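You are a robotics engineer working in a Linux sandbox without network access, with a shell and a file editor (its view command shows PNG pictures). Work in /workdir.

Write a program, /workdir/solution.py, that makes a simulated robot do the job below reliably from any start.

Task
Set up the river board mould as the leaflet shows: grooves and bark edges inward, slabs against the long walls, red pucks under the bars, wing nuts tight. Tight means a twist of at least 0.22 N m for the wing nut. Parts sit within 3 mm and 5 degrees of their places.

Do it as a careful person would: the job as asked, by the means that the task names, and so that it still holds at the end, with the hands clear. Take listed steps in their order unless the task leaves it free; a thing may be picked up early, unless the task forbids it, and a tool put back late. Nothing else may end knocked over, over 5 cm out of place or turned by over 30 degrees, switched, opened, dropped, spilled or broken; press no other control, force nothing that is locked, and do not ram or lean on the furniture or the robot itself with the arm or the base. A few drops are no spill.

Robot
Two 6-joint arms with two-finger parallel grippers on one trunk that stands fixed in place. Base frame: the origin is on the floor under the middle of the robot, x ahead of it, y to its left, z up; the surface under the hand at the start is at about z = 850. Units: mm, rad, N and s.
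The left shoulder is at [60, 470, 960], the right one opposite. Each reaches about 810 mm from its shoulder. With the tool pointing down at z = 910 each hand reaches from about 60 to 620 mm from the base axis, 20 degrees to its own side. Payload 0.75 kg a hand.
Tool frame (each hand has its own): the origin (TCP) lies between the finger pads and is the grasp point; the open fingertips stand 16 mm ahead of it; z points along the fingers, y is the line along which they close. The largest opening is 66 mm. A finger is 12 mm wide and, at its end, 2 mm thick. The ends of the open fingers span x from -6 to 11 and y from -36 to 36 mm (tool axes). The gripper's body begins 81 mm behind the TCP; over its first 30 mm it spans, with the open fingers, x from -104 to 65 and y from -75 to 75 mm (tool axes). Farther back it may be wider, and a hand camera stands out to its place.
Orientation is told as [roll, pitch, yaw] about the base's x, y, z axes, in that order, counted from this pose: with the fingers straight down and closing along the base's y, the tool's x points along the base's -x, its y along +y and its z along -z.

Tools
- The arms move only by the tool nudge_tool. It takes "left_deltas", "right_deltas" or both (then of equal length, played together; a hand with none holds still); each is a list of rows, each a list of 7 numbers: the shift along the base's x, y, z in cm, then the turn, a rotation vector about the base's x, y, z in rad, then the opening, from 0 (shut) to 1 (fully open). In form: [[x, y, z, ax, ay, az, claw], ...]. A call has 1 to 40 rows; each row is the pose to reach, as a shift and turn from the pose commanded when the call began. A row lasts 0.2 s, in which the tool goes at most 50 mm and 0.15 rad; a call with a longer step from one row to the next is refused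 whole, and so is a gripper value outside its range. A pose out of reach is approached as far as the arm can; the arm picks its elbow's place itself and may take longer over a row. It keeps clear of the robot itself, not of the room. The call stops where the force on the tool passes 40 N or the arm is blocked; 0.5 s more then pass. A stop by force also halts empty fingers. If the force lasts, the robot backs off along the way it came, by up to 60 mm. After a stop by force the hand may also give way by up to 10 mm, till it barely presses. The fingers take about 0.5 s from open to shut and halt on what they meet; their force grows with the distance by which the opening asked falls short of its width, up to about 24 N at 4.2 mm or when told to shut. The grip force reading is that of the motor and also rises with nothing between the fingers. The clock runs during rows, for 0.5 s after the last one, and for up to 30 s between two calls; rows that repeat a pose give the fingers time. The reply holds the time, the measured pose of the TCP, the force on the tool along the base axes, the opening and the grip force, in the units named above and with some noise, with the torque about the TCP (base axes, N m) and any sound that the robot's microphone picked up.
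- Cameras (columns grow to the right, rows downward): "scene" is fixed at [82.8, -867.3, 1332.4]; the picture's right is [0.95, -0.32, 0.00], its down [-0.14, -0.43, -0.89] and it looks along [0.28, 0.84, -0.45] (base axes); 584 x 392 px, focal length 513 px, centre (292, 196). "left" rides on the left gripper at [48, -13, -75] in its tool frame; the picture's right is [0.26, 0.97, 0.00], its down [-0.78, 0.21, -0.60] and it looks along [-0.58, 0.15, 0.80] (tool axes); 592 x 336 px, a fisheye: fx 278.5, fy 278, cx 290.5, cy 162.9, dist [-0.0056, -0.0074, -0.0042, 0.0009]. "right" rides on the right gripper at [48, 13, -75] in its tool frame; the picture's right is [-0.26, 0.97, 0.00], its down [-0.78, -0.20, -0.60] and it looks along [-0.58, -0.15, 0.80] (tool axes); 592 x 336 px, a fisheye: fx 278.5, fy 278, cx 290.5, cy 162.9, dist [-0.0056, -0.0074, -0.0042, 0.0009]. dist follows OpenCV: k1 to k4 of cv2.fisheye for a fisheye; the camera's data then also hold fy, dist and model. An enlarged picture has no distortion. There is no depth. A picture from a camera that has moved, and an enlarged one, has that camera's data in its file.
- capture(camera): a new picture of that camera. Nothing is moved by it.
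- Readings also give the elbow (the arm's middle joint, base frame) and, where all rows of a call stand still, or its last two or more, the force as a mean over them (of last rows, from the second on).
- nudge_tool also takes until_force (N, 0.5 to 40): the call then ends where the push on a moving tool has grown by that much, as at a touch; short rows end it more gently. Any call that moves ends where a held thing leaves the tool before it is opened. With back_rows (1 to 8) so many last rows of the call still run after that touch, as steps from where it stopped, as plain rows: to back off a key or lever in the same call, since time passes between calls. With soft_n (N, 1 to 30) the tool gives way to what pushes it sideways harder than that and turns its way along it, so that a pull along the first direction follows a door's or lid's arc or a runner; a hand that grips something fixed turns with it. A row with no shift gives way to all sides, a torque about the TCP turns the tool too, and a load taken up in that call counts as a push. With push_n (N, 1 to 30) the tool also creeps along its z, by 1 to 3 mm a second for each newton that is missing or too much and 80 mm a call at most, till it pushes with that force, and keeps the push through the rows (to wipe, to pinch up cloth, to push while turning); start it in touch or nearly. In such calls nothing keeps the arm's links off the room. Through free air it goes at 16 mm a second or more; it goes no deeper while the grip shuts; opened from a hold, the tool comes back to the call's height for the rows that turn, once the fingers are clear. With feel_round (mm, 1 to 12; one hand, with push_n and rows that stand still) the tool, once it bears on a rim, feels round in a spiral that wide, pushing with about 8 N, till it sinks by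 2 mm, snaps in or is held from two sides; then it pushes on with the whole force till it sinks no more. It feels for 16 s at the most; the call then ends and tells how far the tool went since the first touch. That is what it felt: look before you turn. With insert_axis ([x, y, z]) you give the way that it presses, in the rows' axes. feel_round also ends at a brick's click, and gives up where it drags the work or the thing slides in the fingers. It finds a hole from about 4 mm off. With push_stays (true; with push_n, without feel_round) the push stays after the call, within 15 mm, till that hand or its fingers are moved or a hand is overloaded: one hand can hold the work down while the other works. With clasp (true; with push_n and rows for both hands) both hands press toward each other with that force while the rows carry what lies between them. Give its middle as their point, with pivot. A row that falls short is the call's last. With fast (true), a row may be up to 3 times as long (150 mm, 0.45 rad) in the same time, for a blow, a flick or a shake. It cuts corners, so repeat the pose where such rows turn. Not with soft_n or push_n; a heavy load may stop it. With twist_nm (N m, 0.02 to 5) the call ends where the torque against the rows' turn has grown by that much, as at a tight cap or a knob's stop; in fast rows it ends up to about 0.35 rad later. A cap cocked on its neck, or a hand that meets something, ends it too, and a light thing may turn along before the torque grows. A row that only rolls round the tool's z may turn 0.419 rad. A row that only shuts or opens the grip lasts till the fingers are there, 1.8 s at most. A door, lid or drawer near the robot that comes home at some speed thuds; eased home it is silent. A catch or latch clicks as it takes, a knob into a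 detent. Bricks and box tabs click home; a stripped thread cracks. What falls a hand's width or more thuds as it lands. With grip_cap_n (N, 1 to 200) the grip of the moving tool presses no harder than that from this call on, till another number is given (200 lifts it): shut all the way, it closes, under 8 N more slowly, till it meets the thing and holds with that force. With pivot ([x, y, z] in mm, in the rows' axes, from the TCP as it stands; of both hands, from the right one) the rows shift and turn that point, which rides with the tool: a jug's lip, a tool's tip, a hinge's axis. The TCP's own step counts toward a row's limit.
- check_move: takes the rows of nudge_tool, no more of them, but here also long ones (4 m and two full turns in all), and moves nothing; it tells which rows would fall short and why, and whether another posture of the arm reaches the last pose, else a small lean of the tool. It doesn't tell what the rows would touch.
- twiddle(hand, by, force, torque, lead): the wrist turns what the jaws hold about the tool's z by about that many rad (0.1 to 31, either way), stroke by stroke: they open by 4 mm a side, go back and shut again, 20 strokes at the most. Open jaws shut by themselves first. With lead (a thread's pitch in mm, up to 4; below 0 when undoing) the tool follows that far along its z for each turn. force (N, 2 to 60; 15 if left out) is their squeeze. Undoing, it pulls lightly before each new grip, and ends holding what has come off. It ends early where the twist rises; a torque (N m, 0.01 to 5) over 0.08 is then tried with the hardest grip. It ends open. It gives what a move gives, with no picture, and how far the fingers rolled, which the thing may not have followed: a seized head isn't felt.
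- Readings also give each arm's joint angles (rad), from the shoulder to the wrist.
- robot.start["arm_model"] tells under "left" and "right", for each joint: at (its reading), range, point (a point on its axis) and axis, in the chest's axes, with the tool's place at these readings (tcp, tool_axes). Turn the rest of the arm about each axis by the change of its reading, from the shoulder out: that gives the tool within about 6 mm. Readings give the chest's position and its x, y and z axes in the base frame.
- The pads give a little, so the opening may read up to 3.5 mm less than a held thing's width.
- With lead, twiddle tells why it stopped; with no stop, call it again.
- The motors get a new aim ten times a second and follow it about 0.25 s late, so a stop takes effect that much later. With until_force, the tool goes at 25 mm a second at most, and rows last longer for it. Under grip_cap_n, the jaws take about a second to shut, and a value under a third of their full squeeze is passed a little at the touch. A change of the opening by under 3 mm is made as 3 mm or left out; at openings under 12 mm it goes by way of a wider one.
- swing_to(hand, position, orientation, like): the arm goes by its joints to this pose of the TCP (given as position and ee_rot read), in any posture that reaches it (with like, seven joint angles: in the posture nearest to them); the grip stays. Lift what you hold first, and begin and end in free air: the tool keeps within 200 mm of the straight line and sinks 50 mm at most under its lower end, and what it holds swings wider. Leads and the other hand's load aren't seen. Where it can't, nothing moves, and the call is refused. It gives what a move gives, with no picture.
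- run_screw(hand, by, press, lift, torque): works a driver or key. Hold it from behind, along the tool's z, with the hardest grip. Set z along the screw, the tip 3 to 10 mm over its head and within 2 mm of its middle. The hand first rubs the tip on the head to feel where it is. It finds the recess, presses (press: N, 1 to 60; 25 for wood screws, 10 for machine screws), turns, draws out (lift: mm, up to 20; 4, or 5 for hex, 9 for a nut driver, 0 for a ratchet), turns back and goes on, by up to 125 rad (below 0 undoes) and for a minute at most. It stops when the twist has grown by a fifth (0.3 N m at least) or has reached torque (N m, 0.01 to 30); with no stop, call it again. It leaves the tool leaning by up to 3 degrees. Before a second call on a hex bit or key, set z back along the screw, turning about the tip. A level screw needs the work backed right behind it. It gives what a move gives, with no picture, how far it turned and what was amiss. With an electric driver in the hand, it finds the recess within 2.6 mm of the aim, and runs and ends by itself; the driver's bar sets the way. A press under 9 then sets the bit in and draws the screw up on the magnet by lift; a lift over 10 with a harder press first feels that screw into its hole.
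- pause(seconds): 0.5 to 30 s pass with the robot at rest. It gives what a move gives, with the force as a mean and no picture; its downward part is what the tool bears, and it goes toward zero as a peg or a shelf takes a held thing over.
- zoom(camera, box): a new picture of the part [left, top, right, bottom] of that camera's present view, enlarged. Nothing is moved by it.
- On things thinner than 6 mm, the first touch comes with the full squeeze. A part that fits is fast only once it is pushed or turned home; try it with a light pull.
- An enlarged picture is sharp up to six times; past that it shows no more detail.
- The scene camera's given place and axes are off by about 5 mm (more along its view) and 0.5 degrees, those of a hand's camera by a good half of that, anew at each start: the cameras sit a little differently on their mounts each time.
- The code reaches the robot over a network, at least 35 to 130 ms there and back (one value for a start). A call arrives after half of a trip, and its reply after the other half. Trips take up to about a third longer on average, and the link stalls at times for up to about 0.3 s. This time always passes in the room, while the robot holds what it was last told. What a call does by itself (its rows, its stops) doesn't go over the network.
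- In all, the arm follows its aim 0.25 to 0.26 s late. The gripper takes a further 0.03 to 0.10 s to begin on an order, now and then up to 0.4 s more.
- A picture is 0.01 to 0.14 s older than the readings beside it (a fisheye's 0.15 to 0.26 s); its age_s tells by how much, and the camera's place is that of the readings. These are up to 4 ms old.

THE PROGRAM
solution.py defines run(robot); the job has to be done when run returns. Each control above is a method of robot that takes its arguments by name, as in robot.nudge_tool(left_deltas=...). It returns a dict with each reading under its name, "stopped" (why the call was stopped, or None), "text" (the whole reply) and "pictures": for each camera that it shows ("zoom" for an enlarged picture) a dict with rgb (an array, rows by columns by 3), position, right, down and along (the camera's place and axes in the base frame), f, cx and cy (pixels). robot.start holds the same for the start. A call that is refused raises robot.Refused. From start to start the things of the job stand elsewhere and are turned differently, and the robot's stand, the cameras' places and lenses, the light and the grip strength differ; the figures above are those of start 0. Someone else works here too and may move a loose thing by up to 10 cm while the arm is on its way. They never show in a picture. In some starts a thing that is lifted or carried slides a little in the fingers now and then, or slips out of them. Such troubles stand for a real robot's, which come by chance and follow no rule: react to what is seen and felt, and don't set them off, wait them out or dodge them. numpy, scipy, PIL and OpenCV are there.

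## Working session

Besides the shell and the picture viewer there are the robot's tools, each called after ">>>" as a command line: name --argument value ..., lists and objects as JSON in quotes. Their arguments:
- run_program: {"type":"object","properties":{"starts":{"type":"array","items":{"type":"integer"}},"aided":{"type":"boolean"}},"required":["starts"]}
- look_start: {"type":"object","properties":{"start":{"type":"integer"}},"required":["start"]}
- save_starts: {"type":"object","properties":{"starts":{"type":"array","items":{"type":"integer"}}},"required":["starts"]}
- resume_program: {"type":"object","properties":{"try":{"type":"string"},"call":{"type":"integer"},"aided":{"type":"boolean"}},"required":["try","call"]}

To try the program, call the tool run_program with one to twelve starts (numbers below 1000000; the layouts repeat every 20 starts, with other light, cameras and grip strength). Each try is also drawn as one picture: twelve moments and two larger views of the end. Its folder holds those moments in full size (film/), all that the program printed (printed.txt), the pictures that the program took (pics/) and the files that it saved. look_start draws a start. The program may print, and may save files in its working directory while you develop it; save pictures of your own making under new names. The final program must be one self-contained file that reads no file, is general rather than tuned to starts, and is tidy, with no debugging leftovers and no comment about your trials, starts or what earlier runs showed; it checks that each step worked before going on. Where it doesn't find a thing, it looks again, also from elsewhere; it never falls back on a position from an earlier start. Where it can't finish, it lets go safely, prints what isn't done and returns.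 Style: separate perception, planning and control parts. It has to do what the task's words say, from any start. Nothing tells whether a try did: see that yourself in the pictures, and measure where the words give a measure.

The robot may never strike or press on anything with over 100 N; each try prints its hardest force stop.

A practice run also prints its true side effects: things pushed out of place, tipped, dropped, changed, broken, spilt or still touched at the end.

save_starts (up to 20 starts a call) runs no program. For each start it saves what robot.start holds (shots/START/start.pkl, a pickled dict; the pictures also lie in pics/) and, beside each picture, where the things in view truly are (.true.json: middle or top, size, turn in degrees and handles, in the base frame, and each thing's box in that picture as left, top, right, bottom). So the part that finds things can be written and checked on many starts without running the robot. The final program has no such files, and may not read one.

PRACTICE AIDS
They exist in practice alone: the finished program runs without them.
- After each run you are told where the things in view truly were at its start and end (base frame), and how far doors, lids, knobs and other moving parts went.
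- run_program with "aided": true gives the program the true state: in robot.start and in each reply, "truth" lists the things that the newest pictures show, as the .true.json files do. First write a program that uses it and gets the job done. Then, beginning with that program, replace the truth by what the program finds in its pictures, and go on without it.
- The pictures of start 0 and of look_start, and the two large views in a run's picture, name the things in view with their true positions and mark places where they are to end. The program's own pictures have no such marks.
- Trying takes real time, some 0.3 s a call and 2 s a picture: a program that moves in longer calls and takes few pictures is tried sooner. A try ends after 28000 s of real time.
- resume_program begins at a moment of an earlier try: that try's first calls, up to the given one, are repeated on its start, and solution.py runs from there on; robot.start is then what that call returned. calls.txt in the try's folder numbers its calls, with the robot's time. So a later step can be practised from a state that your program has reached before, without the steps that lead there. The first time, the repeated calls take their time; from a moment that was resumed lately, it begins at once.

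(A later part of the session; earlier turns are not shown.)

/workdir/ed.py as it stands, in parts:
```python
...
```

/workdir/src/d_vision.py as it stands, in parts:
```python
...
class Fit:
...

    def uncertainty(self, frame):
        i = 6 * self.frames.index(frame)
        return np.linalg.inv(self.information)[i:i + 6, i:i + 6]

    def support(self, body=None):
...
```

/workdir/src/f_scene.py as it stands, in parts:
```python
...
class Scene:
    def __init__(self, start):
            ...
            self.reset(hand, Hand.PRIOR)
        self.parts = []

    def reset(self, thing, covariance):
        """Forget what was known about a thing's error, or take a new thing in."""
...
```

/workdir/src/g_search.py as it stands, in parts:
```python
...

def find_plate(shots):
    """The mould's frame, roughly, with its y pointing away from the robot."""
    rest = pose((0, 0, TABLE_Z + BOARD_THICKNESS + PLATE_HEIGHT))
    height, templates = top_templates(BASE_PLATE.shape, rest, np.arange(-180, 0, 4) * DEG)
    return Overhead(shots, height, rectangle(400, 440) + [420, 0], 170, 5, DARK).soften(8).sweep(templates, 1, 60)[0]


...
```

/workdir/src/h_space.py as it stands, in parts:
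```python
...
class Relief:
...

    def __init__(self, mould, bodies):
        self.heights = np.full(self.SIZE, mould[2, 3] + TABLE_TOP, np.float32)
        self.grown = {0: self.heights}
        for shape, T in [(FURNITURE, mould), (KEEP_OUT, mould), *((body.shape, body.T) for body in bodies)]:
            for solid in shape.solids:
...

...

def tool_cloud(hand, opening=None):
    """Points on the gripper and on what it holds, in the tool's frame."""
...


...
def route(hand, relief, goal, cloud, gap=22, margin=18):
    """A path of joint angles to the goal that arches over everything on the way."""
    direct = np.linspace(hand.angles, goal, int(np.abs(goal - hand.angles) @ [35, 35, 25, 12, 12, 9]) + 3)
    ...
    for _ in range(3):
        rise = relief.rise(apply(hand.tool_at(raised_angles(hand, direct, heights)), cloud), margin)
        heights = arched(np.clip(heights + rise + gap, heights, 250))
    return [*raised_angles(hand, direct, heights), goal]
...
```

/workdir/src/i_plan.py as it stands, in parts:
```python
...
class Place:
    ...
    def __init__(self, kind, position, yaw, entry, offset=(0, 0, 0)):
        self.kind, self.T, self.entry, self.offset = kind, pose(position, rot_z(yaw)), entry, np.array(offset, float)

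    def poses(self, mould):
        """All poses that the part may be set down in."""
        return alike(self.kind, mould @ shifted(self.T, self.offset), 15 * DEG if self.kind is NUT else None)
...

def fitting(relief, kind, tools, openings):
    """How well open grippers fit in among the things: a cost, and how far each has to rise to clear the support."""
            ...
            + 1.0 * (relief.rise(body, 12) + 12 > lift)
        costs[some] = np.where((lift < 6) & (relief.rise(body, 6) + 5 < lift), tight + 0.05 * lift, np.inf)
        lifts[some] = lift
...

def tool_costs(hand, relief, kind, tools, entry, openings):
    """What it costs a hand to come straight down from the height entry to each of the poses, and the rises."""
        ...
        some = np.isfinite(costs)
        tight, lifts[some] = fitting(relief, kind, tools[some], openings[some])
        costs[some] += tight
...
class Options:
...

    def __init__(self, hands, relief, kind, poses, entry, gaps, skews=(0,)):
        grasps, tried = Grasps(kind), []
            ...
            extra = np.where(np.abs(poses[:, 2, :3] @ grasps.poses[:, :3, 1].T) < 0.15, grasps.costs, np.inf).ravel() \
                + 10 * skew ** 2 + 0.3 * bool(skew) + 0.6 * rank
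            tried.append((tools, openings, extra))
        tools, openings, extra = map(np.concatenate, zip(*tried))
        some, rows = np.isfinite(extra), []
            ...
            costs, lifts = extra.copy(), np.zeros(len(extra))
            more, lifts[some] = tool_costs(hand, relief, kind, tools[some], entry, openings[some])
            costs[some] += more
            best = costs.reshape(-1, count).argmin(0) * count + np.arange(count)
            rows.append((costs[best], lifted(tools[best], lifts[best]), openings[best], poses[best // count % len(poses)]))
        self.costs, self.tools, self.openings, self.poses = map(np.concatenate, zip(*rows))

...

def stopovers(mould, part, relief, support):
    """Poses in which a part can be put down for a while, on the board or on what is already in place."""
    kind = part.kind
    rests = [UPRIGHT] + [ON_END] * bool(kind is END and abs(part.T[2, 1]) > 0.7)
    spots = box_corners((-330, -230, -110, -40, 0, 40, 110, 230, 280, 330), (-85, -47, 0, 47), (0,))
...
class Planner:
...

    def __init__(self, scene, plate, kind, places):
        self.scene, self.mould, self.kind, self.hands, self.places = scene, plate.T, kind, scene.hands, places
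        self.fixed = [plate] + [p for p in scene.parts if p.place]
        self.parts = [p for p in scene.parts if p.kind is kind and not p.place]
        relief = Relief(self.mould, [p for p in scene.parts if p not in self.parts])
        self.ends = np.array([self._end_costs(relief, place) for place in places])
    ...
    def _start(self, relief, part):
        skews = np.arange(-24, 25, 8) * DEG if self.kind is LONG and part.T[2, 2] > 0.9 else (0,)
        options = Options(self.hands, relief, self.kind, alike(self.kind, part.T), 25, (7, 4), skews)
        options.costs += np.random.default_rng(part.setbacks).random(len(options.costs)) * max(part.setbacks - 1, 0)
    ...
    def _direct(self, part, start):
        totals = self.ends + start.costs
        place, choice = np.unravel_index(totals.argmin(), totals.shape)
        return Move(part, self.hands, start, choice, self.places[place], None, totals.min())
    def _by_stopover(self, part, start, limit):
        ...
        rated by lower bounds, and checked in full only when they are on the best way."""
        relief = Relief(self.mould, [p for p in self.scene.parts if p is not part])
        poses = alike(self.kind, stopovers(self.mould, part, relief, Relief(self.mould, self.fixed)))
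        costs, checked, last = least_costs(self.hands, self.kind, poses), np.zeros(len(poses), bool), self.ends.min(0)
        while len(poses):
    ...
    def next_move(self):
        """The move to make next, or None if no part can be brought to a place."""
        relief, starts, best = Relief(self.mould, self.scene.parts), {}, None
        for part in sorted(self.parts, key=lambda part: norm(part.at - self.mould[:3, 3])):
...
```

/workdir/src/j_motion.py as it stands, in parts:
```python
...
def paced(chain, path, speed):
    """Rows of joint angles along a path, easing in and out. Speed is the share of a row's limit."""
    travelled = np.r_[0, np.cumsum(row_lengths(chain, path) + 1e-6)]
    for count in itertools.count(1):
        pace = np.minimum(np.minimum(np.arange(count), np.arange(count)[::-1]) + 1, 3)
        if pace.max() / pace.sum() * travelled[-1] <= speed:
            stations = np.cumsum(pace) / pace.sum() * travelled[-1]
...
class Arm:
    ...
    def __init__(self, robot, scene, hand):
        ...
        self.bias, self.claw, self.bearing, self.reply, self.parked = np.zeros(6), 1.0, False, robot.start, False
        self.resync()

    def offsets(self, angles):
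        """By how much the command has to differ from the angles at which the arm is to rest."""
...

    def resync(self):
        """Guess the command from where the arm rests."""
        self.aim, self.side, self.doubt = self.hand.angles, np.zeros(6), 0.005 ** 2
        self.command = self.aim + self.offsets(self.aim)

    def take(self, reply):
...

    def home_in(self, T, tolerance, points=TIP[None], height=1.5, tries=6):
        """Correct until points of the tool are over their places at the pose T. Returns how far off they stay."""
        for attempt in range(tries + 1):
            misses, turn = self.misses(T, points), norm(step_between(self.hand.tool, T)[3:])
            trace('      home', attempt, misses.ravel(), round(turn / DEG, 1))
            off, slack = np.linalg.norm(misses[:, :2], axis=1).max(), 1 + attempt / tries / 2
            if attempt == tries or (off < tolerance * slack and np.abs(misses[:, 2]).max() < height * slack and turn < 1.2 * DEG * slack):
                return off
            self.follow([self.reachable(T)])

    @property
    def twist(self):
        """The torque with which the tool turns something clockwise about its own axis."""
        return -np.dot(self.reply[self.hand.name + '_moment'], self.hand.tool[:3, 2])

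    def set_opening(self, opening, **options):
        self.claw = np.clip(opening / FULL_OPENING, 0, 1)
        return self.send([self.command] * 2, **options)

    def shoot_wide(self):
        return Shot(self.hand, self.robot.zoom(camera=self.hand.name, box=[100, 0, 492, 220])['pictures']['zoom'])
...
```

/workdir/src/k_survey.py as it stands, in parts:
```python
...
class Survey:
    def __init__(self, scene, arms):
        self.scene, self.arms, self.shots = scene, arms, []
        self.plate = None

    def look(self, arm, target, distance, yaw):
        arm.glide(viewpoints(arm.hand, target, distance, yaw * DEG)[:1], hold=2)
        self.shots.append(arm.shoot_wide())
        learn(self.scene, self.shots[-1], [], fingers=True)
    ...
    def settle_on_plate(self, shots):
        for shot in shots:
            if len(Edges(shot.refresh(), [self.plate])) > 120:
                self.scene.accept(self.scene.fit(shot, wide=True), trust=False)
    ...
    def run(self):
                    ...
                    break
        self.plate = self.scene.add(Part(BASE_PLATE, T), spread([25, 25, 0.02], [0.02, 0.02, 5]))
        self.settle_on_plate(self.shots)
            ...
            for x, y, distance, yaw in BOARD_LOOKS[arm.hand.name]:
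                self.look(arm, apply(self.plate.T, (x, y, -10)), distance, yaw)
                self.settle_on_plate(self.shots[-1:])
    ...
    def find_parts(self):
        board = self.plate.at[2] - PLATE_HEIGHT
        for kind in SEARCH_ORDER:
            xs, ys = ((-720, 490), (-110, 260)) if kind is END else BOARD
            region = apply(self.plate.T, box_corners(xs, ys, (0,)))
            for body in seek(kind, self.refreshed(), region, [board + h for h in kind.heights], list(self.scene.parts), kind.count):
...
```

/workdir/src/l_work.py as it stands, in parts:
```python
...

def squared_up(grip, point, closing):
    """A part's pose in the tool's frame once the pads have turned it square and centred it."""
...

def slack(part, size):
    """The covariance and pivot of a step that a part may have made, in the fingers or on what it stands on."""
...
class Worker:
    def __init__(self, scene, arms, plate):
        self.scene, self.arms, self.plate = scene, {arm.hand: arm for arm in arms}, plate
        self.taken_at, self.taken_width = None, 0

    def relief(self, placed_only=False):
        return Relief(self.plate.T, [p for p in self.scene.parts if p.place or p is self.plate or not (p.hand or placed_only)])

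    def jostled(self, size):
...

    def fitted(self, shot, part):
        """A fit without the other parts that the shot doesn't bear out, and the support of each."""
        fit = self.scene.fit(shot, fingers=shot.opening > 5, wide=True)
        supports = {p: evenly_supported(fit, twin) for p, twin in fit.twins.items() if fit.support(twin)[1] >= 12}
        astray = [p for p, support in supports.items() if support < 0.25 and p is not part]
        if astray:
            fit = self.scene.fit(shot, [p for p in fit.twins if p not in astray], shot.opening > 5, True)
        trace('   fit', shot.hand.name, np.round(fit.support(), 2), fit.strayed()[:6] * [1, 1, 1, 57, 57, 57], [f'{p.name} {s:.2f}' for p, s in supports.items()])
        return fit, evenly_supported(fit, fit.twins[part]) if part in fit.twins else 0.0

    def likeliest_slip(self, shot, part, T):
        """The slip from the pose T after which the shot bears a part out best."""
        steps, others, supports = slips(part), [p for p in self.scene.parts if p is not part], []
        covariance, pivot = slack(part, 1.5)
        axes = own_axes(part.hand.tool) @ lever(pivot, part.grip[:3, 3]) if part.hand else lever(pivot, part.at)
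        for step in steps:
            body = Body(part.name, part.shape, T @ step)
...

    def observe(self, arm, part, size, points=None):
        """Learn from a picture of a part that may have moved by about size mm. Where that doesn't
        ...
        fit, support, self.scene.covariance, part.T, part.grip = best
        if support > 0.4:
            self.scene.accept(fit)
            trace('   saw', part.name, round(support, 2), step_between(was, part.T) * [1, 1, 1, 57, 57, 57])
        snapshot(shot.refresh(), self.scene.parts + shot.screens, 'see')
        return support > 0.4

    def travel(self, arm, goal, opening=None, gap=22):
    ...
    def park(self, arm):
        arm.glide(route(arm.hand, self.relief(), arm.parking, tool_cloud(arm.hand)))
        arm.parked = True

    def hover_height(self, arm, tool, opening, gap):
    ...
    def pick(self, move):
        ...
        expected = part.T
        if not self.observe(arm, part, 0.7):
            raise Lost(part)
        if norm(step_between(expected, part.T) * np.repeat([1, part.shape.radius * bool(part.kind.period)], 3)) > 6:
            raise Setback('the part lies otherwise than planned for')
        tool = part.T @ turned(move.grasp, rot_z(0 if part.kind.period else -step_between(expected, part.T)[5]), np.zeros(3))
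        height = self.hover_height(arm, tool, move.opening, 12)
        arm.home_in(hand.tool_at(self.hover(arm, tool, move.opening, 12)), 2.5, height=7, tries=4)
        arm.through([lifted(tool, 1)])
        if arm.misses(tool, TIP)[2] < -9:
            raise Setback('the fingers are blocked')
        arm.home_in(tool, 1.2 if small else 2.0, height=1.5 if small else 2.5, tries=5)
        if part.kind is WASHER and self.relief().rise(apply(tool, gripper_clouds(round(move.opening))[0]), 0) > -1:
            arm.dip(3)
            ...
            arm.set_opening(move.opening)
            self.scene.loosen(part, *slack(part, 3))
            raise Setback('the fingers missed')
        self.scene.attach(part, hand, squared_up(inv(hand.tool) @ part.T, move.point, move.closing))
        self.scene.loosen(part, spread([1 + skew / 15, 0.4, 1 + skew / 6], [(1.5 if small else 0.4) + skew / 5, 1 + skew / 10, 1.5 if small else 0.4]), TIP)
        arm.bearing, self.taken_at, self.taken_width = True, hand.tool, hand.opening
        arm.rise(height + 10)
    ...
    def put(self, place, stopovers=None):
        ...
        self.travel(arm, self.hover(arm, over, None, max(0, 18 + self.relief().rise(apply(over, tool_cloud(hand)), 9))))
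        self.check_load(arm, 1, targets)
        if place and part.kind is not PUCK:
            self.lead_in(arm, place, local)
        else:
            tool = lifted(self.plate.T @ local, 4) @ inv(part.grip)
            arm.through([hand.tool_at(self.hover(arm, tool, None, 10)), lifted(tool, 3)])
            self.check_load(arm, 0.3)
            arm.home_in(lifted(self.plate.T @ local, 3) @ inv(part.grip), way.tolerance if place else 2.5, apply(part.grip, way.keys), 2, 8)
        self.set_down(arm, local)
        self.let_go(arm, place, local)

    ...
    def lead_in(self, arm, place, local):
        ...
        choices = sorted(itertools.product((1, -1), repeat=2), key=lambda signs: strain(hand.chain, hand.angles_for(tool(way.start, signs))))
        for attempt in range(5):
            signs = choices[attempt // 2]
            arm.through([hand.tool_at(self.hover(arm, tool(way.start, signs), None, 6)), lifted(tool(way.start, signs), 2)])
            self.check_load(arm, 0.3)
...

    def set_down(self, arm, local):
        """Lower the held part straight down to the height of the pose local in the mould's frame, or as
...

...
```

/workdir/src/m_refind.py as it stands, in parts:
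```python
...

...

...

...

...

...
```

```bash
cd /workdir; cat > tmp/st1.py <<'E'
import re,glob,collections,numpy as np
lo=collections.defaultdict(list)
for f in sorted(glob.glob('runs/03[0-3]_*/log.txt')):
    L=open(f).read().split('\n'); kind=None
    for i,l in enumerate(L):
        if '=== move' in l: kind=re.search(r'move (.*?) (left|right) (place|stop)',l).groups()
        if 'release cost' in l and kind and kind[2]=='place':
            for m in L[i+1:i+4]:
                if ' fit ' in m:
                    s=re.findall(r"'([a-z ]+) ([\d.]+)'",m)
                    print(f[5:15],kind[0].ljust(11),' '.join(f'{a[:4]}{b[1:]}' for a,b in s)[:150]); break
E
python3 tmp/st1.py | awk 'NR<=75'
```

```text
030_start1 long wall   plat.91 long.82 bar.58
030_start1 long wall   plat.81 long.96 bar.73 bar.69 puck.81 puck.80 wash.70 wash.59 wing.47 wing.63
030_start1 long wall   long.01 long.66
030_start1 long wall   long.03 long.68
030_start1 long wall   plat.35 long.33 waln.97 long.73
030_start1 long wall   long.01 long.71
030_start1 long wall   plat.22 long.22 waln.96 long.78
030_start1 long wall   long.01 long.74
030_start1 long wall   plat.38 long.38 long.90
030_start1 long wall   long.01 long.69
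030_start1 long wall   plat.47 long.43 long.87
030_start1 long wall   long.01 long.95
030_start1 long wall   plat.48 long.40 long.90
030_start1 long wall   long.02 long.98
030_start1 long wall   plat.23 long.22 waln.95 ash .80 end .33 long.79
030_start1 long wall   long.02 long.93
030_start1 long wall   plat.33 long.05 long.91
030_start1 long wall   long.04 long.98
030_start1 long wall   plat.23 long.02 waln.97 ash .82 long.74
030_start3 long wall   plat.83 long.71
030_start3 long wall   plat.89 long.66 waln.98 long.80
030_start3 long wall   long.63 long.00
030_start3 long wall   long.68 long.99
030_start3 long wall   plat.79 long.76 waln.93 long.74
030_start3 end wall    plat.85 long.81 waln.99 end .79 long.66
030_start3 end wall    plat.91 long.63 bar.81 bar.79 puck.78 end .70 long.48
030_start3 walnut slab long.95 bar.92 bar.78 waln.82 puck.84 puck.83 end .62 wash.60 wash.60 wash.60 wing.53 wing.51 wing.74
030_start3 ash slab    long.72 bar.83 waln.85 ash .69 puck.80 puck.77 end .76 wash.51 wash.37 wing.57 wing.64 wing.57 wing.52 long.46
030_start3 puck        waln.68 ash .74 puck.66 end .18 long.19
030_start3 puck        waln.80 ash .31 puck.75 end .62 long.62
030_start3 puck        long.00 waln.82 ash .76 puck.75 end .32
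030_start3 puck        long.00 waln.66 ash .89 puck.98 puck.66
030_start3 puck        waln.53 ash .91 puck.64 puck.73 end .26
030_start3 puck        long.81 waln.60 ash .91 puck.77 end .39
030_start3 puck        plat.74 waln.44 puck.79 long.75
030_start3 puck        plat.78 waln.85 ash .49 puck.70 puck.81 long.81
030_start3 bar         plat.87 long.92 bar.97 waln.65 ash .00 puck.58 puck.71 end .72 long.81
030_start3 bar         plat.73 long.55 bar.92 waln.38 ash .96 puck.46 puck.66 end .43 long.75
030_start3 washer      plat.90 bar.91 waln.52 ash .69 end .25 wash.66 long.99
030_start3 washer      plat.79 long.99 bar.96 waln.78 ash .92 end .44 wash.56
030_start3 washer      plat.77 bar.81 wash.90 long.99
030_start3 washer      plat.91 long.94 bar.89 ash .94 end .76 wash.79
030_start5 long wall   plat.85 long.89
030_start5 long wall   plat.84 long.89
030_start5 long wall   plat.86 long.50
030_start5 long wall   long.65
030_start5 long wall   plat.62 long.76
030_start5 long wall   plat.77 long.82
030_start5 long wall   plat.83 waln.84 ash .89 long.91
030_start5 long wall   long.75 long.21
030_start5 long wall   plat.62 long.74 waln.95 long.74
030_start5 end wall    plat.43 long.93 waln.82 end .86 long.77
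030_start5 end wall    plat.60 long.86 bar.44 bar.80 end .50 long.51
030_start5 walnut slab long.78 bar.70 bar.84 waln.90 puck.76 puck.83 puck.69 end .47 wash.65 wash.68 wash.67 wash.66 wing.65
031_start3 wing nut    plat.89 bar.95 waln.00 wash.73 wing.80 long.96
031_start3 wing nut    plat.52 bar.68 waln.97 wash.41 wing.81 long.99
031_start3 wing nut    wing.71
032_start3 wing nut    plat.94 bar.98 waln.86 wash.69 wing.75 long.94
032_start3 wing nut    plat.90 long.98 bar.99 waln.90 ash .68 wash.72 wing.72
033_start3 wing nut    plat.86 bar.97 bar.96 waln.85 puck.71 wash.68 wing.75 long.88
033_start3 wing nut    plat.78 long.98 bar.97 waln.89 ash .77 wash.73 wing.68
033_start3 wing nut    plat.66 bar.00 waln.00 wash.78 wing.76 long.91
033_start3 wing nut    plat.92 long.98 bar.96 waln.75 wash.79 wing.77
```

```bash
cd /workdir; cp -r src tmp/src_ctx7; cat > tmp/e1.py <<'E'
from ed import *
edit('d_vision.py',
('''    def uncertainty(self, frame):
        i = 6 * self.frames.index(frame)
        return np.linalg.inv(self.information)[i:i + 6, i:i + 6]
''','''    def leave_out(self, bodies):
        """Settle again without the edges of some bodies, which then only hide things."""
        self.bodies, self.others = [body for body in self.bodies if body not in bodies], self.others + bodies
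        return self.settle()
'''))
edit('f_scene.py',
('''        self.parts = []

    def reset''','''        self.parts, self.plate, self.board_on_plate = [], None, np.eye(4)

    @property
    def board(self):
        """The frame of the board and the furniture, which is the mould's as long as that stays where it was."""
        return self.plate.T @ self.board_on_plate

    def reset'''))
edit('h_space.py',
('''    def __init__(self, mould, bodies):
        self.heights = np.full(self.SIZE, mould[2, 3] + TABLE_TOP, np.float32)
        self.grown = {0: self.heights}
        for shape, T in [(FURNITURE, mould), (KEEP_OUT, mould), *((body.shape, body.T) for body in bodies)]:''',
'''    def __init__(self, board, bodies):
        self.heights = np.full(self.SIZE, board[2, 3] + TABLE_TOP, np.float32)
        self.grown, self.board_top = {0: self.heights}, board[2, 3] + BOARD_TOP
        for shape, T in [(FURNITURE, board), (KEEP_OUT, board), *((body.shape, body.T) for body in bodies)]:'''),
('''def tool_cloud(hand, opening=None):''','''def blade_cloud(opening):
    """Points on the fingers without their sloping flanks, which can wedge a loose thing aside."""
    x, y, z = gripper_clouds(opening)[0].T
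    return np.c_[x, np.sign(y) * np.clip(opening / 2 + 2, np.abs(y) - 8, np.abs(y)), z]


def tool_cloud(hand, opening=None):'''),
('''    """A path of joint angles to the goal that arches over everything on the way."""''',
 '''    """A path of joint angles to the goal that arches over everything on the way, and over a part
    that may have been moved there."""'''),
('''        rise = relief.rise(apply(hand.tool_at(raised_angles(hand, direct, heights)), cloud), margin)
''','''        points = apply(hand.tool_at(raised_angles(hand, direct, heights)), cloud)
        rise = np.maximum(relief.rise(points, margin), relief.board_top + LONG_WALL[2] - 8 - points[..., 2].min(-1))
'''))
edit('i_plan.py',
('''def fitting(relief, kind, tools, openings):''','''def fitting(relief, kind, tools, openings, wedging):'''),
('''        costs[some] = np.where((lift < 6) & (relief.rise(body, 6) + 5 < lift)''','''        if wedging:
            wedged = np.maximum(relief.rise(apply(tools[some], blade_cloud(opening)), 1.5) + 2, 3)
            tight, lift = tight + 3 * (lift >= 6), np.where(lift < 6, lift, wedged)
        costs[some] = np.where((lift < 6) & (relief.rise(body, 6) + 5 < lift)'''),
('''def tool_costs(hand, relief, kind, tools, entry, openings):''','''def tool_costs(hand, relief, kind, tools, entry, openings, wedging=False):'''),
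('''fitting(relief, kind, tools[some], openings[some])''','''fitting(relief, kind, tools[some], openings[some], wedging)'''),
('''    def __init__(self, hands, relief, kind, poses, entry, gaps, skews=(0,)):''','''    def __init__(self, hands, relief, kind, poses, entry, gaps, skews=(0,), wedging=False):'''),
('''                + 10 * skew ** 2 + 0.3 * bool(skew) + 0.6 * rank
            tried.append((tools, openings, extra))
        tools, openings, extra = map(np.concatenate, zip(*tried))''','''                + 15 * skew ** 2 + 1.5 * bool(skew) + 0.6 * rank
            tried.append((tools, openings, extra, np.full(len(extra), bool(skew))))
        tools, openings, extra, skewed = map(np.concatenate, zip(*tried))'''),
('''tool_costs(hand, relief, kind, tools[some], entry, openings[some])
            costs[some] += more''','''tool_costs(hand, relief, kind, tools[some], entry, openings[some], wedging)
            costs[some] += more'''),
('''openings[best], poses[best // count % len(poses)]))
        self.costs, self.tools, self.openings, self.poses = map''','''openings[best], poses[best // count % len(poses)], skewed[best]))
        self.costs, self.tools, self.openings, self.poses, self.skewed = map'''),
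('''    def __init__(self, scene, plate, kind, places):
        self.scene, self.mould, self.kind, self.hands, self.places = scene, plate.T, kind, scene.hands, places
        self.fixed = [plate] + [p for p in scene.parts if p.place]
        self.parts = [p for p in scene.parts if p.kind is kind and not p.place]
        relief = Relief(self.mould, [p for p in scene.parts if p not in self.parts])''','''    def __init__(self, scene, kind, places):
        self.scene, self.mould, self.kind, self.hands, self.places = scene, scene.plate.T, kind, scene.hands, places
        self.parts = [p for p in scene.parts if p.kind is kind and not p.place]
        relief = Relief(scene.board, [p for p in scene.parts if p not in self.parts])'''),
('''25, (7, 4), skews)''','''25, (7, 4, 3), skews, part.shape.radius > 50)'''),
('''        totals = self.ends + start.costs
''','''        totals = self.ends + np.where(start.skewed, np.inf, start.costs)
'''),
('''        relief = Relief(self.mould, [p for p in self.scene.parts if p is not part])
        poses = alike(self.kind, stopovers(self.mould, part, relief, Relief(self.mould, self.fixed)))
''','''        relief = Relief(self.scene.board, [p for p in self.scene.parts if p is not part])
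        poses = alike(self.kind, stopovers(self.scene, part))
'''),
('''relief, starts, best = Relief(self.mould, self.scene.parts), {}, None''','''relief, starts, best = Relief(self.scene.board, self.scene.parts), {}, None'''),
('''def stopovers(mould, part, relief, support):
    """Poses in which a part can be put down for a while, on the board or on what is already in place."""
    kind = part.kind
''','''def stopovers(scene, part):
    """Poses in which a part can be put down for a while, on the board or on what is already in place."""
    kind, mould = part.kind, scene.plate.T
    relief = Relief(scene.board, [p for p in scene.parts if p is not part])
    support = Relief(scene.board, [p for p in scene.parts if p.place or p is scene.plate])
'''))
edit('j_motion.py',
('''    """Rows of joint angles along a path, easing in and out. Speed is the share of a row's limit."""
    travelled = np.r_[0, np.cumsum(row_lengths(chain, path) + 1e-6)]
''','''    """Rows of joint angles along a path, easing in and out. Speed is the share of a row's limit.
    A stretched arm goes slower, as its force reading is easily upset."""
    slowness = np.maximum(speed / np.maximum(1.25 * path[1:, 2] ** 2, 0.12), 1)
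    travelled = np.r_[0, np.cumsum(row_lengths(chain, path) * slowness + 1e-6)]
'''),
('''        self.resync()

    def offsets''','''        self.resync(hand.angles + self.offsets(hand.angles))

    def offsets'''),
('''    def resync(self):
        """Guess the command from where the arm rests."""
        self.aim, self.side, self.doubt = self.hand.angles, np.zeros(6), 0.005 ** 2
        self.command = self.aim + self.offsets(self.aim)
''','''    def resync(self, command):
        """Start afresh from where the arm rests under a command."""
        self.command, self.aim, self.side, self.doubt = command, self.hand.angles, np.zeros(6), 0.005 ** 2
'''),
('''                self.resync()
                if not options''','''                self.resync(self.hand.angles)
                if not options'''),
)
between('j_motion.py','    def home_in','    @property\n    def twist','''    def home_in(self, T, tolerance, points=TIP[None], height=1.5, tries=6):
        """Correct until points of the tool are over their places at the pose T. Returns False if
        something keeps the tool from coming down."""
        bias, unmade, misses = self.bias, 0, self.misses(T, points)
        for attempt in range(tries):
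            slack, turn = 1 + attempt / tries / 2, norm(step_between(self.hand.tool, T)[3:])
            trace('      home', attempt, misses.ravel(), round(turn / DEG, 1))
            if np.linalg.norm(misses[:, :2], axis=1).max() < tolerance * slack and np.abs(misses[:, 2]).max() < height * slack \\
                    and turn < 1.2 * DEG * slack:
                break
            self.follow([self.reachable(T)])
            wanted, misses = -misses[:, 2].mean(), self.misses(T, points)
            unmade = unmade + wanted if -misses[:, 2].mean() > max(0.8 * wanted, height) else 0
            if unmade > 12:
                self.bias = bias
                self.relax()
                return False
        return True

''')
between('j_motion.py','    @property\n    def parking',None,'''    @property
    def parking(self):
        return self.chain.inverse(pose(self.chain.shoulder * [1, 1.02, 1] + [200, 0, 140], TOOL_DOWN))

    def park(self, path=()):
        self.glide([*path, self.parking])
        self.parked = True
''')
edit('k_survey.py',
('''        self.scene, self.arms, self.shots = scene, arms, []
        self.plate = None
''','''        self.scene, self.arms, self.shots = scene, arms, []
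'''),
('''[self.plate])) > 120''','''[self.scene.plate])) > 120'''),
('''        self.plate = self.scene.add(Part(BASE_PLATE, T), spread([25, 25, 0.02], [0.02, 0.02, 5]))''','''        self.scene.plate = self.scene.add(Part(BASE_PLATE, T), spread([25, 25, 0.02], [0.02, 0.02, 5]))'''),
('''apply(self.plate.T, (x, y, -10))''','''apply(self.scene.board, (x, y, -10))'''),
('''        board = self.plate.at[2] - PLATE_HEIGHT''','''        board = self.scene.board[2, 3] + BOARD_TOP'''),
('''apply(self.plate.T, box_corners''','''apply(self.scene.board, box_corners'''))
E
python3 tmp/e1.py 2>&1 | tail -3; PYTHONPATH=/workdir python3 tmp/e1.py 2>&1 | tail -3; grep -n "uncertainty\|level(" src/*.py
```

```text
    assert s.count(a)==1,(p,a,s.count(a)); s=s.replace(a,b)
           ^^^^^^^^^^^^^
AssertionError: ('/workdir/src/d_vision.py', '    def uncertainty(self, frame):\n        i = 6 * self.frames.index(frame)\n        return np.linalg.inv(self.information)[i:i + 6, i:i + 6]\n', 0)
src/a_geometry.py:103:def level(angle):
src/b_shapes.py:138:                radial = level(heading(towards) + side * np.arccos(radius / norm(towards)))
src/d_vision.py:49:    def on_level(self, pixels, z):
src/f_scene.py:185:    def set_level(self, part, T):
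src/l_work.py:271:        self.scene.set_level(part, self.plate.T @ local)
```

```bash
cd /workdir; diff -rq src tmp/src_ctx7 | grep -v pycache; cat > tmp/e2.py <<'E'
from ed import *
between('l_work.py','def squared_up','def slack','''def squared_up(grip, point, closing, play):
    """A part's pose in the tool's frame once the pads have centred it and turned it square, but for
    some play about its length."""
    closing, point = grip[:3, :3] @ closing, apply(grip, point)
    turn = rotvec(rot_between(closing, EY * np.sign(closing[1])))
    turn -= grip[:3, 0] * np.clip(turn @ grip[:3, 0], -play, play)
    return shifted(turned(grip, rot(turn), point), -EY * point[1])


''')
edit('l_work.py',
('''    def __init__(self, scene, arms, plate):
        self.scene, self.arms, self.plate = scene, {arm.hand: arm for arm in arms}, plate
        self.taken_at, self.taken_width = None, 0

    def relief(self, placed_only=False):
        return Relief(self.plate.T, [p for p in self.scene.parts if p.place or p is self.plate or not (p.hand or placed_only)])
''','''    def __init__(self, scene, arms):
        self.scene, self.arms, self.plate = scene, {arm.hand: arm for arm in arms}, scene.plate
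        self.taken_at, self.taken_width, self.mould_checked, self.supports = None, 0, False, {}

    def relief(self):
        return Relief(self.scene.board, [part for part in self.scene.parts if not part.hand])
'''))
between('l_work.py','    def fitted','    def likeliest_slip','''    def fitted(self, shot, part):
        """A fit without the other parts that the shot doesn't bear out, and the support of the given part."""
        fit = self.scene.fit(shot, fingers=shot.opening > 5, wide=True)
        fit.supports = {p: evenly_supported(fit, twin) for p, twin in fit.twins.items() if fit.support(twin)[1] >= 12}
        astray = [fit.twins[p] for p, support in fit.supports.items() if support < 0.25 and p is not part]
        fit.supports = {p: support for p, support in fit.supports.items() if fit.support(fit.twins[p])[1] >= 40}
        if astray:
            fit.leave_out(astray)
        trace('   fit', shot.hand.name, np.round(fit.support(), 2), fit.strayed()[:6] * [1, 1, 1, 57, 57, 57], [f'{p.name} {s:.2f}' for p, s in fit.supports.items()])
        return fit, evenly_supported(fit, fit.twins[part]) if part in fit.twins else 0.0

    def doubts_mould(self):
        """Whether the last picture should have shown the mould, and didn't."""
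        return max((support for part, support in self.supports.items() if part.place or part is self.plate), default=1) < 0.5

''')
edit('l_work.py',
('''    def observe(self, arm, part, size, points=None):''','''    def observe(self, arm, part, size, points=None, least=0.4):'''),
('''        if support > 0.4:
            self.scene.accept(fit)
''','''        self.supports = fit.supports
        if support > least:
            self.scene.accept(fit)
'''),
('''        return support > 0.4
''','''        return support > least
'''),
('''        arm.glide(route(arm.hand, self.relief(), arm.parking, tool_cloud(arm.hand)))
        arm.parked = True
''','''        arm.park(route(arm.hand, self.relief(), arm.parking, tool_cloud(arm.hand))[:-1])
'''),
('''        if not self.observe(arm, part, 0.7):
''','''        if not self.observe(arm, part, 0.7, least=0.4 if part.setbacks else 0.52):
'''),
('''        if arm.misses(tool, TIP)[2] < -9:
            raise Setback('the fingers are blocked')
        arm.home_in(tool, 1.2 if small else 2.0, height=1.5 if small else 2.5, tries=5)
''','''        if not arm.home_in(tool, 1.2 if small else 2.0, height=1.5 if small else 2.5, tries=5):
            trace('   blocked')
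            raise Lost(part)
'''),
('''            self.scene.loosen(part, *slack(part, 3))
            raise Setback('the fingers missed')
        self.scene.attach(part, hand, squared_up(inv(hand.tool) @ part.T, move.point, move.closing))
        self.scene.loosen(part, spread([1 + skew / 15, 0.4, 1 + skew / 6], [(1.5 if small else 0.4) + skew / 5, 1 + skew / 10, 1.5 if small else 0.4]), TIP)
''','''            raise Lost(part)
        play = (6 + 3 * max(hand.opening - move.width - 0.2, 0)) * DEG if skew > 5 else 0
        self.scene.attach(part, hand, squared_up(inv(hand.tool) @ part.T, move.point, move.closing, play))
        wobble = 1.5 if small else 0.4
        self.scene.loosen(part, spread([1 + skew / 15, 0.4, 1 + skew / 12], [wobble + skew / 7, 1 + skew / 10, wobble + skew / 20]), TIP)
'''),
('''        self.check_load(arm, 1, targets)
        if place and part.kind is not PUCK:
''','''        self.check_load(arm, 1, targets)
        if place and self.doubts_mould() and not self.mould_checked:
            self.jostled(5)
            self.check_load(arm, 0.3, targets)
            if self.doubts_mould():
                raise Lost(self.plate)
        self.mould_checked = False
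        if place and part.kind is not PUCK:
'''),
('''            arm.home_in(lifted(self.plate.T @ local, 3) @ inv(part.grip), way.tolerance if place else 2.5, apply(part.grip, way.keys), 2, 8)
        self.set_down(arm, local)
''','''            arm.home_in(lifted(self.plate.T @ local, 3) @ inv(part.grip), way.tolerance if place else 2.5, apply(part.grip, way.keys), 1.7, 8)
        self.set_down(arm, local, 1.5 if place and part.kind is not PUCK else 6)
'''),
('''        for attempt in range(5):
            signs = choices[attempt // 2]
''','''        for attempt in range(3):
            signs = choices[(attempt + 3 * part.setbacks) // 2 % 3]
'''))
between('l_work.py','    def set_down','    def let_go','''    def set_down(self, arm, local, early):
        """Lower the held part straight down to the height of the pose local in the mould's frame, or as
        far as the fingers can go with it. It may come to rest so many mm early."""
        hand, part, T = arm.hand, arm.hand.part, self.plate.T @ local
        T = stepped(T, step_between(T, part.T) * [1, 1, 0, 0, 0, 1])
        fingers = apply(T @ inv(part.grip), gripper_clouds(round(hand.opening + 7))[0])
        T, last = lifted(T, np.clip(self.relief().rise(fingers, 1.5) + 1, 0, 8)), -np.inf
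        if part.kind is not PUCK:
            arm.through([T @ inv(part.grip)], 0.15, free=False)
        arm.bearing = False
        for depth in (1, 4, 7, 10):
            if part.kind is PUCK:
                arm.dip(-self.sinking(arm, T))
            else:
                arm.through([lifted(T, -depth) @ inv(part.grip)], 0.1, free=False)
            if self.sinking(arm, T) <= -1.5:
                self.check_load(arm, 1)
            sunk = self.sinking(arm, T)
            if sunk > -1.5 or -early < sunk < last + 0.7:
                return
            last = sunk
        raise Setback('the part does not go down')

''')
edit('l_work.py',
('''        self.travel(arm, self.hover(arm, tool, 0, 22), 0)
        if not self.observe(arm, slab, 0.3):
            raise Lost(slab)
        tool = slab.T @ grip
''','''        self.travel(arm, self.hover(arm, tool, 50, 18), 50)
        if not self.observe(arm, slab, 0.3):
            raise Lost(slab)
        tool = slab.T @ grip
        arm.set_opening(0)
'''),
('''        arm.rise(self.hover_height(arm, hand.tool, None, 30))
        self.scene.fix(slab''','''        arm.rise(self.hover_height(arm, hand.tool, 50, 25))
        arm.set_opening(50)
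        self.scene.fix(slab'''))

between('m_refind.py','    def look','    def levels','''    def look(self, target, distance, yaw, arm=None):
        """A wide picture of a point, by the given arm or else by the nearer one."""
        arm = arm or min(self.worker.arms.values(), key=lambda arm: norm(arm.chain.shoulder - target) + 80 * arm.parked)
        goals = viewpoints(arm.hand, target, distance, yaw * DEG)
        if not goals:
            return []
        self.worker.travel(arm, goals[0], FULL_OPENING)
        shot = arm.shoot_wide()
        fit = self.worker.fitted(shot, None)[0]
        self.worker.supports = fit.supports
        if fit.support()[0] > 0.45:
            self.scene.accept(fit)
            for part, support in fit.supports.items():
                self.best_supports[part] = max(support, self.best_supports.get(part, 0))
        snapshot(shot.refresh(), self.scene.parts + shot.screens, 'look')
        return [shot]

    def strays(self):
        """The loose parts that the looks since the last call should have shown, and didn't."""
        supports, self.best_supports = self.best_supports, {}
        return [part for part in self.scene.parts if supports.get(part, 1) < 0.25 and not part.place and part is not self.plate]

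    def check_mould(self):
        """Look the mould over, as it may have been pushed. The bare plate is sought anew if need be."""
        shots = []
        for size, yaw in ((4, 0), (8, 80), (8, -50), (12, 30), (12, -80)):
            self.worker.jostled(size)
            shots += self.look(self.plate.at, 300, yaw)
            if not self.worker.doubts_mould():
                self.worker.mould_checked = True
                return True
            if len(shots) > 1 and not any(part.place for part in self.scene.parts):
                board, self.plate.T = self.scene.board, find_plate([shot.refresh() for shot in shots], self.plate.at[2])[1]
                self.scene.board_on_plate = inv(self.plate.T) @ board
        return False

''')
edit('m_refind.py',
('''worker, worker.scene, worker.plate
''','''worker, worker.scene, worker.plate
        self.best_supports = {}
'''),
('''        board = self.plate.at[2] - PLATE_HEIGHT
''','''        board = self.scene.board[2, 3] + BOARD_TOP
'''),
('''    def refind(self, lost):
        """Look for a part round where it was last known to be. Returns it, or None."""
''','''    def where_it_belongs(self, lost, places, shots):
        """The poses that a part may have in the places next to it, and how well the shots bear them out."""
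        poses = [lost.T @ step for step in slips(lost)] if lost.place else []
        for place in places:
            if place.kind is lost.kind and not lost.place and norm(apply(self.plate.T, place.T[:3, 3])[:2] - lost.at[:2]) < 45:
                poses += list(place.poses(self.plate.T)[:12 if lost.kind is NUT else 1])
        results = [tried(lost.kind, T, shots, self.scene.parts, 0.5) for T in poses]
        return [(support + 0.1, body) for support, body in results]

    def refind(self, lost, vacant):
        """Look for a part round where it was last known to be. Returns it, or None."""
'''),
('''                       for body in seek(kind, shots, region, self.levels(kind, region), list(self.scene.parts), 1)]
            if not results or results[0][0] < 0.75:
''','''                       for body in seek(kind, shots, region, self.levels(kind, region), list(self.scene.parts), 1)]
            results += self.where_it_belongs(lost, vacant, shots)
            if all(support < 0.75 for support, _ in results):
'''),
('''self.look(apply(self.plate.T, (x + 30''','''self.look(apply(self.scene.board, (x + 30'''),
('''region = apply(self.plate.T, box_corners((-720''','''region = apply(self.scene.board, box_corners((-720'''))
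edit('g_search.py',
('''def find_plate(shots):''','''def find_plate(shots, z=TABLE_Z + BOARD_THICKNESS + PLATE_HEIGHT):'''),
('''    rest = pose((0, 0, TABLE_Z + BOARD_THICKNESS + PLATE_HEIGHT))
    height, templates = top_templates(BASE_PLATE.shape, rest, np''','''    height, templates = top_templates(BASE_PLATE.shape, pose((0, 0, z)), np'''))
E
python3 tmp/e2.py 2>&1 | tail -3
cat > src/o_job.py <<'E'
from n_nuts import *
# ======================================================================================
# The job
# ======================================================================================

MOST_SETBACKS, MOST_ACTIONS = 14, 60
PLACE_SHIFT, PLACE_TURN = 3.0, 5 * DEG


class Unfinished(Exception):
    """The job can't be taken any further."""


class Job:
    def __init__(self, robot):
        self.robot, self.scene, self.steps = robot, Scene(robot.start), leaflet()
        self.arms = [Arm(robot, self.scene, hand) for hand in self.scene.hands]
        self.worker = self.finder = None
        self.at_mould = False

    def begin(self):
        Survey(self.scene, self.arms).run()
        self.worker = Worker(self.scene, self.arms)
        self.finder = Finder(self.worker)

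    def occupant(self, place):
        return next((part for part in self.scene.parts if part.place is place), None)

    def vacant(self, places):
        return [place for place in places if not self.occupant(place)]

    def loose(self, kind):
        return [part for part in self.scene.parts if part.kind is kind and not part.place]

    def adopt(self, part, places):
        """Take a part that was found again as placed, if it lies in one of the places."""
        for place in places:
            step = misplacement(self.scene.plate.T, part, place)
            step[:3] -= place.offset * np.clip(step[:3] @ place.offset / max(place.offset @ place.offset, 1), 0, 1.3)
            if place.kind is part.kind and norm(step[:3]) < PLACE_SHIFT and norm(step[3:]) < (PLACE_TURN if part.shape.radius > 50 else 12 * DEG):
                self.scene.fix(part, self.scene.plate, place, part.T, WAYS[part.kind].play)

    def bring(self, vacant):
        """Make one move that takes a part to, or nearer to, one of the vacant places."""
        kind = vacant[0].kind
        vacant = [place for place in vacant if place.kind is kind]
        if not self.loose(kind) and not any(self.finder.sweep(kind, len(vacant), attempt) for attempt in range(3)):
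            raise Unfinished(f'no {kind.name} was found')
        move = Planner(self.scene, kind, vacant).next_move()
        if move is None:
            trace('   no plan')
            raise Lost(self.loose(kind)[0])
        trace('=== move', move.part.name, move.hand.name, 'place' if move.place else 'stop', round(move.cost, 1), move.point, 'lean', round(np.arccos(-(move.part.T @ move.grasp)[2, 2]) / DEG))
        try:
            self.worker.pick(move)
            self.at_mould = bool(move.place)
            self.worker.put(move.place, move.stopover)
        except Setback:
            move.part.setbacks += 1
            raise

    def advance(self, places):
        """Do the next thing that a step of the leaflet still needs. Returns False if it needs nothing."""
        mould, self.at_mould = self.scene.plate.T, True
        for part in filter(None, map(self.occupant, places)):
            allowed = min(1.8 + 0.25 * part.place.retouches, PLACE_SHIFT)
            if part.kind in (ASH_SLAB, WALNUT_SLAB) and slab_gaps(mould, part).max() > allowed - 0.3:
                part.place.retouches += 1
                self.worker.push(part)
                return True
            if part.kind is PUCK and norm(misplacement(mould, part, part.place)[:2]) > allowed:
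                part.place.retouches += 1
                self.scene.free(part)
            if part.kind is NUT and not part.tight:
                Screwing(self.worker, part).run()
                return True
        vacant, self.at_mould = self.vacant(places), False
        if vacant:
            self.bring(vacant)
        return bool(vacant)

    def unload(self, trust_mould):
        """Get both hands empty and clear. Returns a part that was let go of without knowing where it is."""
        worker, lost = self.worker, None
        for arm in self.arms:
            if not arm.parked:
                arm.relax()
        arm = worker.loaded_arm()
        if arm:
            lost = arm.hand.part
            if arm.hand.opening < 1:
                worker.drop(arm)
            else:
                arm.rise(worker.hover_height(arm, arm.hand.tool, None, 15))
                if trust_mould and worker.holds(arm) and worker.observe(arm, lost, 3):
                    worker.put(None, stopovers(self.scene, lost))
                    return None
                worker.put_back(arm)
        for arm in self.arms:
            if not arm.parked:
                arm.rise(worker.hover_height(arm, arm.hand.tool, None, 15))
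        return lost

    def recover(self, setbacks, places):
        """Clear up after some setbacks in a row, and find what was lost in them."""
        self.worker.jostled(1.5)
        lost = [setback.part for setback in setbacks if isinstance(setback, Lost)]
        held = self.worker.loaded_arm() and self.worker.loaded_arm().hand.part
        dropped = self.unload(self.scene.plate not in lost and len(setbacks) < 3)
        lost = [part for part in lost if part is not held] + [dropped]
        setbacks[:] = [Lost(part) for part in lost if part]
        if self.at_mould and not self.finder.check_mould():
            raise Unfinished('the mould is not where it was')
        self.at_mould = False
        self.finder.strays()
        for part in lost:
            self.refind(part, places)
        for part in self.finder.strays():
            self.refind(part, places)

    def refind(self, part, places):
        if part in self.scene.parts and part is not self.scene.plate:
            found = self.finder.refind(part, self.vacant(places))
            if found:
                self.adopt(found, self.vacant(places))

    def complete(self, places):
        """Do one step of the leaflet."""
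        pending, count = [], 0
        for _ in range(MOST_ACTIONS):
            checkpoint('s', (self, places, pending))
            try:
                if pending:
                    self.recover(pending, places)
                    pending = []
                elif not self.advance(places):
                    return
            except (Setback, self.robot.Refused) as setback:
                trace('!!! SETBACK', setback)
                pending, count = [*pending, setback], count + 1
                if count > MOST_SETBACKS:
                    break
        raise Unfinished(f'a {places[0].kind.name} would not go in place')

    def faults(self):
        """What isn't as the leaflet shows."""
        for place in itertools.chain(*self.steps):
            part = self.occupant(place)
            step = part and misplacement(self.scene.plate.T, part, place)
            if not part or norm(step[:3]) > PLACE_SHIFT or norm(step[3:]) > PLACE_TURN:
                yield f'a {place.kind.name} is not in its place'
            elif part.kind is NUT and not part.tight:
                yield 'a wing nut is not tight'

    def finish(self):
        """Leave the hands empty and clear, and look the mould over."""
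        if self.worker.loaded_arm():
            self.unload(False)
        for yaw in (0, 80):
            self.finder.look(self.scene.plate.at, 300, yaw)
        for arm in self.arms:
            if not arm.parked:
                self.worker.park(arm)


def run(robot):
    job = Job(robot)
    try:
        job.begin()
        for places in job.steps:
            job.complete(places)
    except (Unfinished, Setback, robot.Refused) as reason:
        print('Stopped:', reason)
    for _ in range(3 if job.worker else 0):
        try:
            job.finish()
            break
        except (Setback, robot.Refused) as reason:
            print('While clearing up:', reason)
    faults = sorted(set(job.faults()))
    print('Not done: ' + '; '.join(faults) + '.' if faults else 'The mould is set up.')
E
python3 - <<'E'
import sys; sys.path.insert(0,'/workdir')
from ed import *
edit('i_plan.py',('''np.array(offset, float)

    def poses''','''np.array(offset, float)
        self.retouches = 0

    def poses'''))
E
cat > build.py <<'E'
"""Concatenates src/ into one file without the development lines."""
import glob,re,sys,ast
HEAD=open('/workdir/src/header.txt').read()
out=[]
for f in sorted(glob.glob('/workdir/src/[a-z]_*.py')):
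    keep=[]
    for l in open(f).read().split('\n'):
        if re.match(r'from [a-z]_\w+ import \*|from devlog',l) or re.match(r'\s*(trace|snapshot|record|checkpoint)\(',l) or l.endswith('# dev'): continue
        keep.append(l)
    out.append('\n'.join(keep).strip('\n'))
s=HEAD+'\n\n\n'.join(out)+'\n'
s=re.sub(r'\n{4,}','\n\n\n',s)
ast.parse(s)
open(sys.argv[1] if len(sys.argv)>1 else '/workdir/solution.py','w').write(s)
print(len(s.split('\n')),'lines')
E
cat > src/header.txt <<'E'
"""Sets up the river board mould as its leaflet shows.

Perception fits the edges of known shapes to the hand cameras' pictures, and keeps the poses of all
parts and the errors of both arms in one Kalman filter. Planning picks hands, grasps, stopovers and
routes over a height map. Control leads the soft arms there, and checks each step by sight and feel.
"""
E
python3 build.py tmp/built.py; python3 -m pyflakes tmp/built.py 2>&1 | head
```

```text
Files src/d_vision.py and tmp/src_ctx7/d_vision.py differ
Files src/f_scene.py and tmp/src_ctx7/f_scene.py differ
Files src/h_space.py and tmp/src_ctx7/h_space.py differ
Files src/i_plan.py and tmp/src_ctx7/i_plan.py differ
Files src/j_motion.py and tmp/src_ctx7/j_motion.py differ
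Files src/k_survey.py and tmp/src_ctx7/k_survey.py differ
2805 lines
python3.13: No module named pyflakes
```

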